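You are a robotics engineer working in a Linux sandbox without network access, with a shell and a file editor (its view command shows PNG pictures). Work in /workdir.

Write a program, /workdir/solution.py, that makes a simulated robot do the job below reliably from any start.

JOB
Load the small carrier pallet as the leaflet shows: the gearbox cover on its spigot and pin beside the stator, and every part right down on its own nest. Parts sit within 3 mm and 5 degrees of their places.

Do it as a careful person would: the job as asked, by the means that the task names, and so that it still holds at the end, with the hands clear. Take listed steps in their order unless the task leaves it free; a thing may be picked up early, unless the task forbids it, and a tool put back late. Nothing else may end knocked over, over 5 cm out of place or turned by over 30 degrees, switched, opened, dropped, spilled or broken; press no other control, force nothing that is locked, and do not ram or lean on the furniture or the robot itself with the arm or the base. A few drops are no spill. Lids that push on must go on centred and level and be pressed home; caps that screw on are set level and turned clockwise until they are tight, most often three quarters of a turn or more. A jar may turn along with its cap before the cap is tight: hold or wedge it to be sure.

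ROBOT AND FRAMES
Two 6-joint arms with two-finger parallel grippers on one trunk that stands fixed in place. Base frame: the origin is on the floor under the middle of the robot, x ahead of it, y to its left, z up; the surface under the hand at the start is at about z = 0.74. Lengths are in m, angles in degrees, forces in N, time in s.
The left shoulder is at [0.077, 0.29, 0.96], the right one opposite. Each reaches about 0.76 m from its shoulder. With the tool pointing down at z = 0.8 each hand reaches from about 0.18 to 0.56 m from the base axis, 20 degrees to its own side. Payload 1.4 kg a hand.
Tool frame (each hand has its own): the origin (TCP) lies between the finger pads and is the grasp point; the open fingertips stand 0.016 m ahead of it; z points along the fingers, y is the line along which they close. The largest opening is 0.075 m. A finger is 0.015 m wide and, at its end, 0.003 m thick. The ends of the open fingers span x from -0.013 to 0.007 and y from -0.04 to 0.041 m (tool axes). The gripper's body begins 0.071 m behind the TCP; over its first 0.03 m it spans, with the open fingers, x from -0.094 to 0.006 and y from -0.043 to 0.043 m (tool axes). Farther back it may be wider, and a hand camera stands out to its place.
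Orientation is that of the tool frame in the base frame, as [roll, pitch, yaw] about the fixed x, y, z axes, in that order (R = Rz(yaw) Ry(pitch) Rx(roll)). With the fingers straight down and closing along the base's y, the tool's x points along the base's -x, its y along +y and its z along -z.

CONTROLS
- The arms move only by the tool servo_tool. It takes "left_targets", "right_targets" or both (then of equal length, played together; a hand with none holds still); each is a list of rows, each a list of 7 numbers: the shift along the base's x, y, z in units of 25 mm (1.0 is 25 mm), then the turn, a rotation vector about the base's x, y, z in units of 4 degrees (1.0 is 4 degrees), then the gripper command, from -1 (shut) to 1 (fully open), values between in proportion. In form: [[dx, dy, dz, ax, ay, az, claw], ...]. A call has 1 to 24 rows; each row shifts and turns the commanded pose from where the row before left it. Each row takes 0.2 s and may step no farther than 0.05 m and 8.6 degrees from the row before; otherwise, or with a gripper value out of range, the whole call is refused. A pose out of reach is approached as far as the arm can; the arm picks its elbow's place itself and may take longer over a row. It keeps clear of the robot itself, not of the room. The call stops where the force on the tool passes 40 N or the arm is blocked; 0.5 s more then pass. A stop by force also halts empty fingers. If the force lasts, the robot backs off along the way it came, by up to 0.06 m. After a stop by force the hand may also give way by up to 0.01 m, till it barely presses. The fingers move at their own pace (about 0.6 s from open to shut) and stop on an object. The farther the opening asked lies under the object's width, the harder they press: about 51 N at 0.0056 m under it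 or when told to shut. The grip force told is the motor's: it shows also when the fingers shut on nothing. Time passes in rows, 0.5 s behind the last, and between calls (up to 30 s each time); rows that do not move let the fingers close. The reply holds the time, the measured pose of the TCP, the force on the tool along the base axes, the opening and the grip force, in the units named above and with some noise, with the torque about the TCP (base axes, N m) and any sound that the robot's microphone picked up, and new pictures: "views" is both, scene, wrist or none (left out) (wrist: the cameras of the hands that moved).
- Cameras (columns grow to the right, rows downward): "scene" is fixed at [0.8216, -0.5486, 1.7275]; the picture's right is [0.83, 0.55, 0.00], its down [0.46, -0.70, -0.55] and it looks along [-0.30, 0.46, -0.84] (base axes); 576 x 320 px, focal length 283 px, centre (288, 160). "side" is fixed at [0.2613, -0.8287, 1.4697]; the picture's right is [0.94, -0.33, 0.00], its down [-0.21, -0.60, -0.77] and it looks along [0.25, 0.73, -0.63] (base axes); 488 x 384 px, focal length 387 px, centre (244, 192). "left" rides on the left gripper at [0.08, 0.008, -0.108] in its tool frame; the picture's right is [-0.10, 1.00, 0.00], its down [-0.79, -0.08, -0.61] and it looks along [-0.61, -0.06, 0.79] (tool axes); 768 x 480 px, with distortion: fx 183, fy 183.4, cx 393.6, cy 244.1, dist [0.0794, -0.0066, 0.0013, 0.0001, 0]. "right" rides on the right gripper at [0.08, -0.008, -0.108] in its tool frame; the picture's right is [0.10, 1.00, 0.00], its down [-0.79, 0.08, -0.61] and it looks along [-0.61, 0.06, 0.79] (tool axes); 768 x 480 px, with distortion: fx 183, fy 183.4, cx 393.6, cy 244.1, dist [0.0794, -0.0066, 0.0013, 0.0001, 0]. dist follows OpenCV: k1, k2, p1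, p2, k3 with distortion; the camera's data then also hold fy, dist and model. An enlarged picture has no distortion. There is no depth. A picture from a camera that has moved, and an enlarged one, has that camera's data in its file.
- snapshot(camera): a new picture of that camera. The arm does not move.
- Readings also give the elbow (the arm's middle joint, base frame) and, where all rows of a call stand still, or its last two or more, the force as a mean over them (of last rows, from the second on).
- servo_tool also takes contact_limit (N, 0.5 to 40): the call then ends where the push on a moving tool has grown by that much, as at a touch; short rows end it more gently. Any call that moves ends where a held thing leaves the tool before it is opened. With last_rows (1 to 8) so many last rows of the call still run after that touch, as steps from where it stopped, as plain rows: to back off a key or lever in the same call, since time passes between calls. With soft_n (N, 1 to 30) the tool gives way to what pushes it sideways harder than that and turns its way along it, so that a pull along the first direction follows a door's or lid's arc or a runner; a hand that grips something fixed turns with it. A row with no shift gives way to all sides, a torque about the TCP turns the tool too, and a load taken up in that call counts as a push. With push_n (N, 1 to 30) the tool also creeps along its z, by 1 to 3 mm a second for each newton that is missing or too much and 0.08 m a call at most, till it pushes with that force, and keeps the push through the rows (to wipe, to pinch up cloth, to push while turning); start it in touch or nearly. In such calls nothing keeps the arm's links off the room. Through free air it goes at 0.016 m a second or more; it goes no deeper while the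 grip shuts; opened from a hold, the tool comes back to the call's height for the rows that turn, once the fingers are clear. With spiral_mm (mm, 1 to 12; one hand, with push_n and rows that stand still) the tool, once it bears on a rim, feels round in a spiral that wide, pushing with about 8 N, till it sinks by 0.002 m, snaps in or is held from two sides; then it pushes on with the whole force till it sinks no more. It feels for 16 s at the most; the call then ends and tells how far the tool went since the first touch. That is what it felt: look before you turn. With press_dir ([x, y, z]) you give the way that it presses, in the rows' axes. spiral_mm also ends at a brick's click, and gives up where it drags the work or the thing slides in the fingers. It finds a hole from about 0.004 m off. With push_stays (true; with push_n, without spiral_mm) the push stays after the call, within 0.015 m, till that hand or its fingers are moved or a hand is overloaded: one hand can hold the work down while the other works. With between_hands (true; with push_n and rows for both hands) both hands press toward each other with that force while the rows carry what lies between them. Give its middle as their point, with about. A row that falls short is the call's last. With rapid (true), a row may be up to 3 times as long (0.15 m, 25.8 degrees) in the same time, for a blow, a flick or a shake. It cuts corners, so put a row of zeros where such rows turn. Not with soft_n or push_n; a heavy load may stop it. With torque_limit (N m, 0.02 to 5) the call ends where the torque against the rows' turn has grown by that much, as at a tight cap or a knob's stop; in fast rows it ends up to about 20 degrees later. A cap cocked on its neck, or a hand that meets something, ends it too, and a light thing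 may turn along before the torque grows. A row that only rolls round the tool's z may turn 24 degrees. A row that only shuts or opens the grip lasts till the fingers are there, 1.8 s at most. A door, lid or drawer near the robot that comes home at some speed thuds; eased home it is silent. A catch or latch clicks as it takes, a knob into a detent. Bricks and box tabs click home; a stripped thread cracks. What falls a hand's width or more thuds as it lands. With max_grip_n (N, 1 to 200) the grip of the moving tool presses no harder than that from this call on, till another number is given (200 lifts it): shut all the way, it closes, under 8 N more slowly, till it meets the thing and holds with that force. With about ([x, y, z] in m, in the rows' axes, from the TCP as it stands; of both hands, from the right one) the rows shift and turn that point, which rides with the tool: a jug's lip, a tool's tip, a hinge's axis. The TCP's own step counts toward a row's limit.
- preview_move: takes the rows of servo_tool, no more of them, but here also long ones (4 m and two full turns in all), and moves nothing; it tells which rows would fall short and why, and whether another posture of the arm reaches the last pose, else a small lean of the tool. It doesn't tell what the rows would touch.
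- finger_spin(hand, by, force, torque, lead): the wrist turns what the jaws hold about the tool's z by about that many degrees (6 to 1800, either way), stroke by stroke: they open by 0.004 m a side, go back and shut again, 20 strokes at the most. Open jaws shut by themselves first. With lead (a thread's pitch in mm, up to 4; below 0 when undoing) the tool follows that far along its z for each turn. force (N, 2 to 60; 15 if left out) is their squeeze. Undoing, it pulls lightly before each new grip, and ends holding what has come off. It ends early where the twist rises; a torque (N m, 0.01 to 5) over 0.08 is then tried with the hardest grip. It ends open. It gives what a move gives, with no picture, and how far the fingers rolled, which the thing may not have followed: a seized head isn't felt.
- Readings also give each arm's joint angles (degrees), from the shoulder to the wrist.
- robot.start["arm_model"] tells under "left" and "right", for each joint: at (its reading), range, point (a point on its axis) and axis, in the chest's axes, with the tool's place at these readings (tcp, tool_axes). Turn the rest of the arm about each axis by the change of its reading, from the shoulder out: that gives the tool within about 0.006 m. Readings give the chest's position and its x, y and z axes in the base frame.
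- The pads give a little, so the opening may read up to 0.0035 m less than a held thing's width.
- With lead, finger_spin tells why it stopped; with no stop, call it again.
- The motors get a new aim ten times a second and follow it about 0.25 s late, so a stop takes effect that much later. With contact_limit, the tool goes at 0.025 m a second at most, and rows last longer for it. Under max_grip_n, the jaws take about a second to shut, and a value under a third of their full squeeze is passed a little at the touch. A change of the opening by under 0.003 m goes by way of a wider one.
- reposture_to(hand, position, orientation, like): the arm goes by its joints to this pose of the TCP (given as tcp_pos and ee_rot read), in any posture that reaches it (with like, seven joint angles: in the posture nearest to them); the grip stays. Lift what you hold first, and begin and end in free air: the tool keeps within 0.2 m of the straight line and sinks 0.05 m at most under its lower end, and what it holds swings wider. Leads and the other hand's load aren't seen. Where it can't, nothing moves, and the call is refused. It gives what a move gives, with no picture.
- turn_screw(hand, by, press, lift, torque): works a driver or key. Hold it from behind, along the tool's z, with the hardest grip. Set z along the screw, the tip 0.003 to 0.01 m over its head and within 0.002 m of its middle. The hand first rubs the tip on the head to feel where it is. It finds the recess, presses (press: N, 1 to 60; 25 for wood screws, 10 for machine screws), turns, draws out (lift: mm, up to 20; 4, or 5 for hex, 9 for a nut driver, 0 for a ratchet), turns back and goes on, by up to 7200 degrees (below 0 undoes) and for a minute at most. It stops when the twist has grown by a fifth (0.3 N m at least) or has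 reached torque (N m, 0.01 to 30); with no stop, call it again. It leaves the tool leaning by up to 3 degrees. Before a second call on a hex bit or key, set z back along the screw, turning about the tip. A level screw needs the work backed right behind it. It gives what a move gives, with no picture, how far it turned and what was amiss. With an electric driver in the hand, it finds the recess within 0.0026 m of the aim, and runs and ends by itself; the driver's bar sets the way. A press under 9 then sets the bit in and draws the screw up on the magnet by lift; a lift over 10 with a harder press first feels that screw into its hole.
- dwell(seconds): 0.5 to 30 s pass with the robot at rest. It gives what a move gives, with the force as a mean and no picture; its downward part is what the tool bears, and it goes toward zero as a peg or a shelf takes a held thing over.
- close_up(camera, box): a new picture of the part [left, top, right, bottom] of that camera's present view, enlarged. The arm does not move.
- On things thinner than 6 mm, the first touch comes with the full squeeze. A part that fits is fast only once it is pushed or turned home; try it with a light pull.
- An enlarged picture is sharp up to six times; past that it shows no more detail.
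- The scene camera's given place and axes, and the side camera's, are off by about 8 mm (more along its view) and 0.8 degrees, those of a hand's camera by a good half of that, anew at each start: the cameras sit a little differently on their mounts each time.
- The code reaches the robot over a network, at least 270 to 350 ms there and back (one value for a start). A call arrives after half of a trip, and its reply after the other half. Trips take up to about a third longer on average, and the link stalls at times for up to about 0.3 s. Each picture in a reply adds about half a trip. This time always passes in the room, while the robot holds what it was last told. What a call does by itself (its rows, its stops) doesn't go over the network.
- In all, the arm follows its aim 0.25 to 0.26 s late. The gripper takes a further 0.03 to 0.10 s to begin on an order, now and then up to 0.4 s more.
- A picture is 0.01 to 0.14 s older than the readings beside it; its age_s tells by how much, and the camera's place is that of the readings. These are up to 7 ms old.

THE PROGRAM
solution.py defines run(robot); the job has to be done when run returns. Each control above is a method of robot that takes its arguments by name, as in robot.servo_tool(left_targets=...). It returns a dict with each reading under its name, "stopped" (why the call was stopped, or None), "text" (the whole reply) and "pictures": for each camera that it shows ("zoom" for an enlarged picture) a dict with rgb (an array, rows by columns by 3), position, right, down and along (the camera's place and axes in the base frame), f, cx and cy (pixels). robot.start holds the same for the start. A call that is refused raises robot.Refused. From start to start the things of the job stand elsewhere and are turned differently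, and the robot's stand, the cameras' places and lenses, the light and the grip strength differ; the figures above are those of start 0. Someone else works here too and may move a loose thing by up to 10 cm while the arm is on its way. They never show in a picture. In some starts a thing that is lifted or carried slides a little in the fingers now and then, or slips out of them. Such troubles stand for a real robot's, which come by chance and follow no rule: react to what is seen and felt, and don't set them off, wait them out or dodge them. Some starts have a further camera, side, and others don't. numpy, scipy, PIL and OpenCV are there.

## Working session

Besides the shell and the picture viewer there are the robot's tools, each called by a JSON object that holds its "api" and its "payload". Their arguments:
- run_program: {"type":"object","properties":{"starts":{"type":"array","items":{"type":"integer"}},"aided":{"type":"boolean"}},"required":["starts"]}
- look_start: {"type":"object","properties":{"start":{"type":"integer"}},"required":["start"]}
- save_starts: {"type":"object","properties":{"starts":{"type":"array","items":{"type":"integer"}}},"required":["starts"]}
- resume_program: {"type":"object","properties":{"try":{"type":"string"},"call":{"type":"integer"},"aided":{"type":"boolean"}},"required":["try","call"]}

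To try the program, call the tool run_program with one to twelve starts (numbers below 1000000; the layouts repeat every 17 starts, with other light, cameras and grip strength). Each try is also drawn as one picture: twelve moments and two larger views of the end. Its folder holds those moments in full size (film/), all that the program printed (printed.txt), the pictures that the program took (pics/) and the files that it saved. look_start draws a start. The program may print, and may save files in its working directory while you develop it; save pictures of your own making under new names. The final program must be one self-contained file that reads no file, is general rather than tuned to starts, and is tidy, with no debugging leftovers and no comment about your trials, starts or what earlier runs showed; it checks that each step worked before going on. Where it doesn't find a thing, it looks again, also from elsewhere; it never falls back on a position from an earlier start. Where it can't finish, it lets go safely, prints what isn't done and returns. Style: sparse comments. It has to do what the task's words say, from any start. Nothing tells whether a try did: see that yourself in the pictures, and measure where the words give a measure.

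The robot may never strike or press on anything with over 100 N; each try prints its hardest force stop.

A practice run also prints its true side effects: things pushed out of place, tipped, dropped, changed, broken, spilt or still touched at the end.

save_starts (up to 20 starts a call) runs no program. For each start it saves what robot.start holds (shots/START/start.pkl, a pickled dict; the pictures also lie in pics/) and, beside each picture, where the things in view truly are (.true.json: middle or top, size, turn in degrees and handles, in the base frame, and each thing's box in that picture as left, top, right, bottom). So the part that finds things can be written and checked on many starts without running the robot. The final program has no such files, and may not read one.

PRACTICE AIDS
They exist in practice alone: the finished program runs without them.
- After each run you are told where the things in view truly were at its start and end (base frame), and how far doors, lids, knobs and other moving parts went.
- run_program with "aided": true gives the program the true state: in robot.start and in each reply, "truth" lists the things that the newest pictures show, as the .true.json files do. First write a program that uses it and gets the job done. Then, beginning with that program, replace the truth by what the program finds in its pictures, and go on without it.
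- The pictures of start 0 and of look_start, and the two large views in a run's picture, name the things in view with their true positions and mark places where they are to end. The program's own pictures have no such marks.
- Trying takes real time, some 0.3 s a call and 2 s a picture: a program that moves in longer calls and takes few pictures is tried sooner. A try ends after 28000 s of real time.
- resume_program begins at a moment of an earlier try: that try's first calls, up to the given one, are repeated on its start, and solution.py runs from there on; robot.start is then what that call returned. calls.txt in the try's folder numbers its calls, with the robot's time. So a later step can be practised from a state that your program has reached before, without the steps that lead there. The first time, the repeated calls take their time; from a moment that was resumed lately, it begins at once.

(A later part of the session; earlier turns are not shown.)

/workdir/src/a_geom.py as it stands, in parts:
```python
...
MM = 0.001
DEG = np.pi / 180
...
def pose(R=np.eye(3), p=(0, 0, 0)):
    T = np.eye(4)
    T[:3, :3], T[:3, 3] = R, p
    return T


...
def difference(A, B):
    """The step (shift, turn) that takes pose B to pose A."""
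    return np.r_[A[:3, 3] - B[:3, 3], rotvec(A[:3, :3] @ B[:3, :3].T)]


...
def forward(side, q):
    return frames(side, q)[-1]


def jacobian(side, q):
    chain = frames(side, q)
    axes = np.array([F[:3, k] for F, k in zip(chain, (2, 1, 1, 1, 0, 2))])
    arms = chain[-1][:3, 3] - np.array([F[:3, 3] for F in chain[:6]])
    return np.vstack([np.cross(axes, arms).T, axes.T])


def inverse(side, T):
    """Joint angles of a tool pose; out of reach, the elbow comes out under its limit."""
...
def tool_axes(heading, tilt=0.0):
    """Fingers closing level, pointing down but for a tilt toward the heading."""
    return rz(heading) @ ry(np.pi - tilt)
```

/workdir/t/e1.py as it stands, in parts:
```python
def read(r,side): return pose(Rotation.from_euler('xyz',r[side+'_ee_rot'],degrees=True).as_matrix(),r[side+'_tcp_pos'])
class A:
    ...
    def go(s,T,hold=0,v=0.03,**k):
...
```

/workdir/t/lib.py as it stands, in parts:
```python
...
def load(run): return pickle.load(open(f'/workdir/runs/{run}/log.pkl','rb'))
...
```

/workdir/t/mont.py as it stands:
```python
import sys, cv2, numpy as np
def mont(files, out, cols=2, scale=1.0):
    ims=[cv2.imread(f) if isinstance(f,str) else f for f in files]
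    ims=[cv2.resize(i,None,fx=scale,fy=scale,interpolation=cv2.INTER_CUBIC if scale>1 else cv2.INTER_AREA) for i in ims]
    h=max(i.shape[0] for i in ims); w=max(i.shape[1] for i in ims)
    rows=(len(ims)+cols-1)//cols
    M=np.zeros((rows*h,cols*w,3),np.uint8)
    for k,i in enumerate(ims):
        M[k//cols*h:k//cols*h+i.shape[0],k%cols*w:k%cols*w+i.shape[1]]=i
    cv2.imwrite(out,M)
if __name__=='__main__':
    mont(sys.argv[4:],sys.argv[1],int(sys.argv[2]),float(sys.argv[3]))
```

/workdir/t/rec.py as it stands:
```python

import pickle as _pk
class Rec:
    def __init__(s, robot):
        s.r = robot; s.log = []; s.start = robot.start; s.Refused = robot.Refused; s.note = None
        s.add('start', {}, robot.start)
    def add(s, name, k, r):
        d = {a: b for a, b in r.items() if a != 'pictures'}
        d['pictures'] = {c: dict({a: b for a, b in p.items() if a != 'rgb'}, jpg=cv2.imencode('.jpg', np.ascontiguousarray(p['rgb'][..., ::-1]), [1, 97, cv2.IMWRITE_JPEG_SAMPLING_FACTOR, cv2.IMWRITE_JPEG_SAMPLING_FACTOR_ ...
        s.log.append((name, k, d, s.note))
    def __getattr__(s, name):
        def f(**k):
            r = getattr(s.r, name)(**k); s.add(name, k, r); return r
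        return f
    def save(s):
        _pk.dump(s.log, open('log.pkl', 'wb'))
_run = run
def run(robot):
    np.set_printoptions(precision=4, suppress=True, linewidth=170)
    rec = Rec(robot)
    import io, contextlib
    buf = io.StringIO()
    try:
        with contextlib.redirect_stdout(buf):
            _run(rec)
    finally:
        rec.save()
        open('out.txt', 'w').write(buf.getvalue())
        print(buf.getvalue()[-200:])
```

View /workdir/t/a.png

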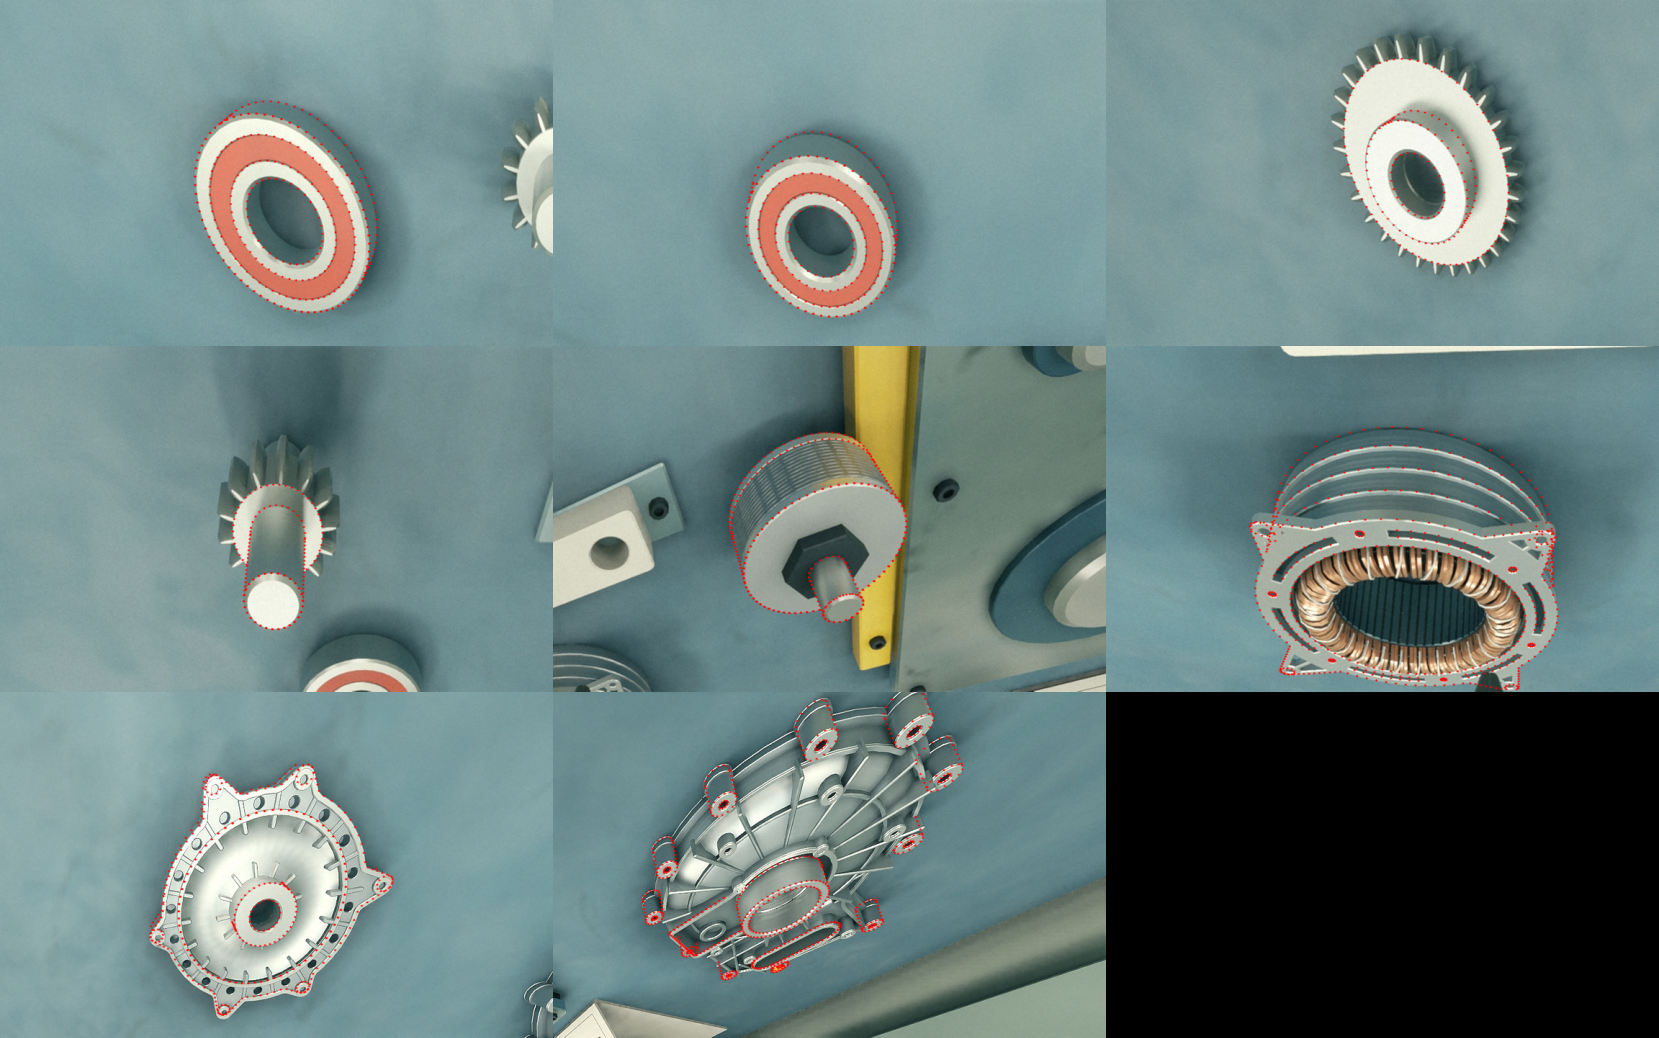

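```bash
cd /workdir; cat > t/e1b.py <<'E'
def run(robot):
    a=A(robot,'right')
    a.go(pose(tool_axes(20*DEG,20*DEG),[0.52,-0.12,0.88]),hold=2)
    q=inverse('right',a.cmd)
    for sg,n in((1,30),(-1,40),(1,40)):
        for i in range(n):
            q=q+sg*0.1*DEG*np.array([1,1,-1,1,1,1]);a.go(forward('right',q))
    for i in range(5): a.go(forward('right',q),hold=20)
    q=inverse('right',read(a.r,'right'))
    rng=np.random.default_rng(0)
    for i in range(40):
        q=q+rng.normal(size=6)*0.25*DEG
        amp=np.array([.6,1.6,1.5,1.4,1.5,1.3])*DEG*np.array([1,1,-1,1,1,1])*1.25
        P=[a.cmd]+[forward('right',q+amp*(-1)**k*f) for k,f in enumerate(list(np.linspace(1,.5,12))+[0])]
        D=[difference(b,c) for c,b in zip(P,P[1:])];robot.note=('right',P[-1])
        a.r=robot.servo_tool(right_targets=[list(np.r_[d[:3]/0.025,d[3:]/(4*DEG),1]) for d in D]);a.cmd=P[-1]
E
cat src/a_geom.py t/e1.py t/e1b.py t/rec.py > solution.py
cat >> t/lib.py <<'E'
def joints(r,side):
    j=np.radians(r[side+'_joint angles']);s=-1 if side=='left' else 1
    q=np.array([s*j[0],j[1],j[3],j[4],s*(j[5]-np.pi/2),s*j[6]])
    W=1/np.repeat([.12*MM,.035*DEG],3);J=jacobian(side,q)*W[:,None]
    return q+np.linalg.solve(J.T@J+np.eye(6)/(.035*DEG)**2,J.T@(W*difference(read(r,side),forward(side,q))))
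def plot(series,w=500,h=250,step=1.0):
    im=np.full((h,w,3),255,np.uint8);A=np.array(series);lo,hi=A.min(),A.max()+1e-9
    Y=lambda y:(h-5-(y-lo)/(hi-lo)*(h-10))
    for g in np.arange(np.ceil(lo/step)*step,hi,step): cv2.line(im,(0,int(Y(g))),(w,int(Y(g))),(215,215,215))
    for s,c in zip(A,[(200,0,0),(0,0,220),(0,150,0),(0,0,0)]): cv2.polylines(im,[np.c_[np.linspace(2,w-2,len(s)),Y(s)].astype(np.int32)],False,c,1,cv2.LINE_AA)
    return cv2.rectangle(im,(0,0),(w-1,h-1),0)
def last(n=1): return [d.split('/')[-1] for d in sorted(glob.glob('/workdir/runs/*'))[-n:]]
E
cat > t/an1.py <<'E'
exec(open('/workdir/t/lib.py').read())
ims=[]
for run in last(2):
    L=[(inverse('right',n[1]),joints(r,'right')) for nm,k,r,n in load(run) if nm=='servo_tool'];L=np.array(L)/DEG
    ims+=[plot([L[:,0,j],L[:,1,j]]) for j in range(6)]
mont(ims,'/workdir/t/a.png',3,1)
E
```

```text
(no output)
```

{"api": "run_program", "payload": {"starts": [0,5], "aided": true}}

```text
start 0: the program ran to its end; ended at 290 s after 156 calls; force stops 0; side effects: none; picture: runs/008_start0/film.png
truly, at the start (base frame, m): small gearbox cover middle [0.705, 0.401, 0.763], turned -121.0 degrees; small wound stator middle [0.763, -0.279, 0.762], turned -50.0 degrees; small end shield middle [0.516, 0.432, 0.756], turned 89.0 degrees; small drive gear middle [0.354, -0.143, 0.753], turned 139.0 degrees; pinion shaft middle [0.469, -0.273, 0.77], turned -132.0 degrees; finished rotor middle [0.376, -0.295, 0.782], turned 0.0 degrees; wide sealed bearing middle [0.392, -0.439, 0.747], turned -6.0 degrees; narrow sealed bearing middle [0.468, -0.395, 0.745], turned -79.0 degrees; small carrier pallet middle [0.57, 0.05, 0.766], turned -90.0 degrees
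truly, at the end (base frame, m): small gearbox cover middle [0.705, 0.401, 0.763], turned -121.0 degrees; small wound stator middle [0.763, -0.279, 0.762], turned -50.0 degrees; small end shield middle [0.516, 0.432, 0.756], turned 89.0 degrees; small drive gear middle [0.354, -0.143, 0.753], turned 139.0 degrees; pinion shaft middle [0.469, -0.273, 0.77], turned -132.0 degrees; finished rotor middle [0.376, -0.295, 0.782], turned 0.0 degrees; wide sealed bearing middle [0.392, -0.439, 0.747], turned -6.0 degrees; narrow sealed bearing middle [0.468, -0.395, 0.745], turned -79.0 degrees; small carrier pallet middle [0.57, 0.05, 0.766], turned -90.0 degrees; pallet leaflet middle [0.846, 0.048, 0.873], turned -86.0 degrees

start 5: the program ran to its end; ended at 277 s after 156 calls; force stops 0; side effects: none; picture: runs/008_start5/film.png
truly, at the start (base frame, m): small gearbox cover middle [0.771, 0.369, 0.763], turned 20.0 degrees; small wound stator middle [0.708, -0.357, 0.762], turned 38.0 degrees; small end shield middle [0.494, 0.352, 0.756], turned 36.0 degrees; small drive gear middle [0.3, -0.2, 0.753], turned 152.0 degrees; pinion shaft middle [0.296, -0.368, 0.77], turned -163.0 degrees; finished rotor middle [0.334, -0.064, 0.782], turned -144.0 degrees; wide sealed bearing middle [0.403, -0.518, 0.747], turned -77.0 degrees; narrow sealed bearing middle [0.438, -0.246, 0.745], turned 101.0 degrees; small carrier pallet middle [0.57, 0.0, 0.766], turned -90.0 degrees
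truly, at the end (base frame, m): small gearbox cover middle [0.771, 0.369, 0.763], turned 20.0 degrees; small wound stator middle [0.708, -0.357, 0.762], turned 38.0 degrees; small end shield middle [0.494, 0.352, 0.756], turned 36.0 degrees; small drive gear middle [0.3, -0.2, 0.753], turned 152.0 degrees; pinion shaft middle [0.296, -0.368, 0.77], turned -163.0 degrees; finished rotor middle [0.334, -0.064, 0.782], turned -144.0 degrees; wide sealed bearing middle [0.403, -0.518, 0.747], turned -77.0 degrees; narrow sealed bearing middle [0.438, -0.246, 0.745], turned 101.0 degrees; small carrier pallet middle [0.57, 0.0, 0.766], turned -90.0 degrees; pallet leaflet middle [0.85, -0.012, 0.873], turned -87.0 degrees
```

```bash
cd /workdir; python3 t/an1.py
```

```text
(no output)
```

View /workdir/t/a.png

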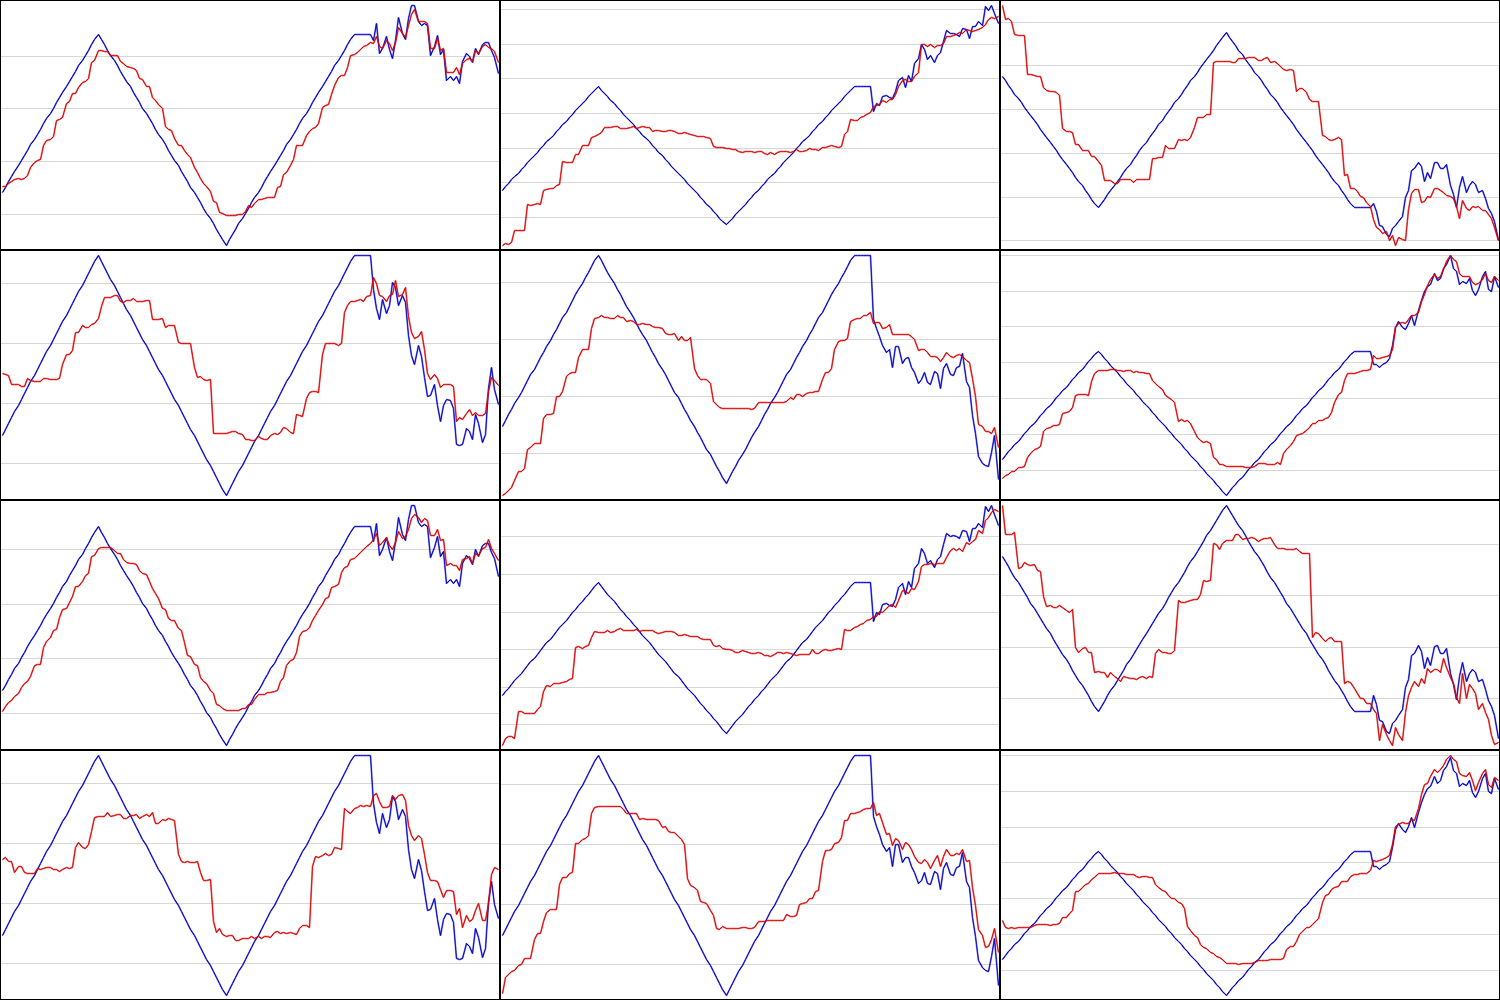

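```bash
cd /workdir && ls && wc -l src/*.py t/*.py && cat src/a_geom.py src/b_shape.py
```

```text
pics
runs
shots
solution.py
src
start0
t
  132 src/a_geom.py
   77 src/b_shape.py
  159 src/d_view.py
    6 t/an1.py
   19 t/an2.py
    9 t/an3.py
   12 t/cal1.py
   27 t/cal2.py
   32 t/e1.py
   16 t/e1b.py
   53 t/fing.py
   36 t/kin0.py
    9 t/lay.py
   76 t/lib.py
   12 t/mont.py
   33 t/pal.py
   12 t/pal2.py
   25 t/pal3.py
   74 t/parts.py
   29 t/rec.py
  848 total
import cv2
import numpy as np
from scipy.spatial.transform import Rotation

MM = 0.001
DEG = np.pi / 180
TABLE = 0.74
UP = np.array([0.0, 0.0, 1.0])


# ---------------------------------------------------------------- geometry

def rot(vector):
    return cv2.Rodrigues(np.asarray(vector, float))[0]


def rotvec(R):
    return Rotation.from_matrix(R).as_rotvec()


def rx(a):
    return rot([a, 0, 0])


def ry(a):
    return rot([0, a, 0])


def rz(a):
    return rot([0, 0, a])


def pose(R=np.eye(3), p=(0, 0, 0)):
    T = np.eye(4)
    T[:3, :3], T[:3, 3] = R, p
    return T


def inv(T):
    return pose(T[:3, :3].T, -T[:3, :3].T @ T[:3, 3])


def apply(T, points):
    return np.asarray(points) @ T[:3, :3].T + T[:3, 3]


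def shifted(T, shift):
    return pose(T[:3, :3], T[:3, 3] + shift)


def nudged(T, step):
    return pose(rot(step[3:6]) @ T[:3, :3], T[:3, 3] + step[:3])


def difference(A, B):
    """The step (shift, turn) that takes pose B to pose A."""
    return np.r_[A[:3, 3] - B[:3, 3], rotvec(A[:3, :3] @ B[:3, :3].T)]


def norm(v):
    return np.linalg.norm(v, axis=-1)


def unit(v):
    return v / (norm(v)[..., None] + 1e-12)


def wrap(a, period=2 * np.pi):
    return (a + period / 2) % period - period / 2


def yaw_of(T):
    return np.arctan2(T[1, 0] - T[0, 1], T[0, 0] + T[1, 1])


def tilt_of(T):
    return np.arccos(np.clip(T[2, 2], -1, 1))


# -------------------------------------------------------------- kinematics

SHOULDER_OUT, UPPER_ARM, FOREARM, ELBOW_BEND = 0.02, 0.264, np.hypot(0.245, 0.06), np.arctan2(0.06, 0.245)
WRIST, FLANGE_TO_TCP = 0.074, np.array([0.044, 0, 0.1663])
Q_MIN = np.array([-148, -88, 14, -88, -88, -118]) * DEG
Q_MAX = np.array([148, 118, 175, 88, 88, 118]) * DEG


def shoulder(side):
    return np.array([0.06, 0.3 if side == "left" else -0.3, 0.96])


def frames(side, q):
    """The six joint frames and the tool frame."""
    steps = [(rz(q[0]), shoulder(side)), (ry(q[1]), [SHOULDER_OUT, 0, 0]), (ry(q[2]), [0, 0, UPPER_ARM]),
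             (ry(q[3]), [-0.06, 0, 0.245]), (rx(q[4]), [0, 0, WRIST]), (rz(q[5]), [0, 0, 0]),
             (np.eye(3), FLANGE_TO_TCP)]
    chain = [np.eye(4)]
    for step in steps:
        chain.append(chain[-1] @ pose(*step))
    return chain[1:]


def forward(side, q):
    return frames(side, q)[-1]


def jacobian(side, q):
    chain = frames(side, q)
    axes = np.array([F[:3, k] for F, k in zip(chain, (2, 1, 1, 1, 0, 2))])
    arms = chain[-1][:3, 3] - np.array([F[:3, 3] for F in chain[:6]])
    return np.vstack([np.cross(axes, arms).T, axes.T])


def inverse(side, T):
    """Joint angles of a tool pose; out of reach, the elbow comes out under its limit."""
    w = T[:3, 3] - T[:3, :3] @ FLANGE_TO_TCP - shoulder(side)
    q0 = np.arctan2(w[1], w[0])
    R = rz(-q0) @ T[:3, :3]
    pitch = np.arctan2(R[0, 2], R[2, 2]) % (2 * np.pi)
    q4, q5 = -np.arcsin(np.clip(R[1, 2], -1, 1)), np.arctan2(R[1, 0], R[1, 1])
    out = np.hypot(w[0], w[1]) - SHOULDER_OUT - WRIST * np.sin(pitch)
    up = w[2] - WRIST * np.cos(pitch)
    c = (out ** 2 + up ** 2 - UPPER_ARM ** 2 - FOREARM ** 2) / (2 * UPPER_ARM * FOREARM)
    bend = np.arccos(np.clip(c, -1, 1))
    q1 = np.arctan2(out, up) - np.arctan2(FOREARM * np.sin(bend), UPPER_ARM + FOREARM * np.cos(bend))
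    q2 = bend + ELBOW_BEND
    return np.array([q0, q1, q2 - max(c - 1, 0), pitch - q1 - q2, q4, q5])


def tool_axes(heading, tilt=0.0):
    """Fingers closing level, pointing down but for a tilt toward the heading."""
    return rz(heading) @ ry(np.pi - tilt)


# ------------------------------------------------------------------ shapes

class Shape:
    """The edges of a thing and the solids that hide them; built in mm, kept in m."""

    def __init__(self, spacing=2.5):
        self.spacing = spacing
        self.points, self.tangents = np.zeros((0, 3)), np.zeros((0, 3))
        self.sides, self.drums, self.boxes = np.zeros((0, 4)), np.zeros((0, 6)), np.zeros((0, 6))

    def _edge(self, points, tangents):
        self.points = np.vstack([self.points, points * MM])
        self.tangents = np.vstack([self.tangents, tangents])
        return self

    def ring(self, r, z, at=(0, 0), arc=(0, 360)):
        share = (arc[1] - arc[0]) / 360
        n = int(np.ceil(share * np.clip(2 * np.pi * r / self.spacing, 10, 72)))
        a = (arc[0] + (np.arange(n) + 0.5) / n * share * 360) * DEG
        c, s = np.cos(a), np.sin(a)
        return self._edge(np.c_[at[0] + r * c, at[1] + r * s, 0 * a + z], np.c_[-s, c, 0 * a])

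    def path(self, corners, sparse=1):
        corners = np.array(corners, float)
        for a, b in zip(corners, corners[1:]):
            n = max(int(norm(b - a) / self.spacing / sparse), 1)
            self._edge(a + np.outer((np.arange(n) + 0.5) / n, b - a), np.tile(unit(b - a), (n, 1)))
        return self

    def solid(self, r, z0, z1, at=(0, 0), bore=0):
        self.drums = np.vstack([self.drums, np.array([*at, z0, z1, r, bore]) * MM])
        return self

    def wall(self, r, z0, z1, at=(0, 0)):
        n = max(int((z1 - z0) / self.spacing), 1)
        for z in z0 + (np.arange(n) + 0.5) / n * (z1 - z0):
            self.sides = np.vstack([self.sides, np.array([[*at, z, r], [*at, z, -r]]) * MM])
        return self

    def drum(self, r, z0, z1, at=(0, 0), bore=0, chamfer=0):
        self.solid(r, z0, z1 - chamfer, at, bore).wall(r, z0, z1 - chamfer, at).ring(r, z0, at).ring(r, z1 - chamfer, at)
        if chamfer:
            self.solid(r - chamfer, z0, z1, at).ring(r - chamfer, z1, at)
        return self.ring(bore, z1, at) if bore else self

    def block(self, x0, x1, y0, y1, z0, z1):
        self.boxes = np.vstack([self.boxes, np.array([x0, y0, z0, x1, y1, z1]) * MM])
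        return self.path([(x0, y0, z1), (x1, y0, z1), (x1, y1, z1), (x0, y1, z1), (x0, y0, z1)], sparse=3)

    def hides(self, points, eye, skin=-0.3 * MM):
        """Which points lie behind the solids, seen from the eye (all in the shape's frame)."""
        ray = (eye - points + 1e-9)[:, None, :]
        hidden = np.zeros(len(points), bool)
        if len(self.drums):
            D = self.drums
            za, zb = [(z - points[:, 2:]) / ray[..., 2] for z in (D[:, 2] - skin, D[:, 3] + skin)]
            t0, t1 = np.maximum(np.minimum(za, zb), 0), np.minimum(np.maximum(za, zb), 1)
            off, run = points[:, None, :2] - D[:, :2], ray[..., :2]
            a, b, c = (run * run).sum(-1), (off * run).sum(-1), (off * off).sum(-1)
            near, first, last = [a * t * t + 2 * b * t + c for t in (np.clip(-b / a, t0, t1), t0, t1)]
            in_bore = (D[:, 5] > 0) & (np.maximum(first, last) < (D[:, 5] - skin) ** 2)
            hidden |= ((t1 > t0) & (near < (D[:, 4] + skin) ** 2) & ~in_bore).any(1)
        if len(self.boxes):
            ta, tb = [(c - points[:, None]) / ray for c in (self.boxes[:, :3] - skin, self.boxes[:, 3:] + skin)]
            hidden |= (np.maximum(np.minimum(ta, tb).max(-1), 0) < np.minimum(np.maximum(ta, tb).min(-1), 1)).any(1)
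        return hidden

    def edges(self, eye):
        """All edge points and their tangents, with the drums' silhouettes as seen from the eye."""
        r, to_eye = self.sides[:, 3:], eye[:2] - self.sides[:, :2]
        lean = np.minimum(abs(r) / norm(to_eye)[:, None], 1)
        way = unit(to_eye)
        rim = self.sides[:, :2] + abs(r) * lean * way + r * np.sqrt(1 - lean ** 2) * way[:, ::-1] * [-1, 1]
        return (np.vstack([self.points, np.c_[rim, self.sides[:, 2]]]),
                np.vstack([self.tangents, np.tile(UP, (len(rim), 1))]))
```

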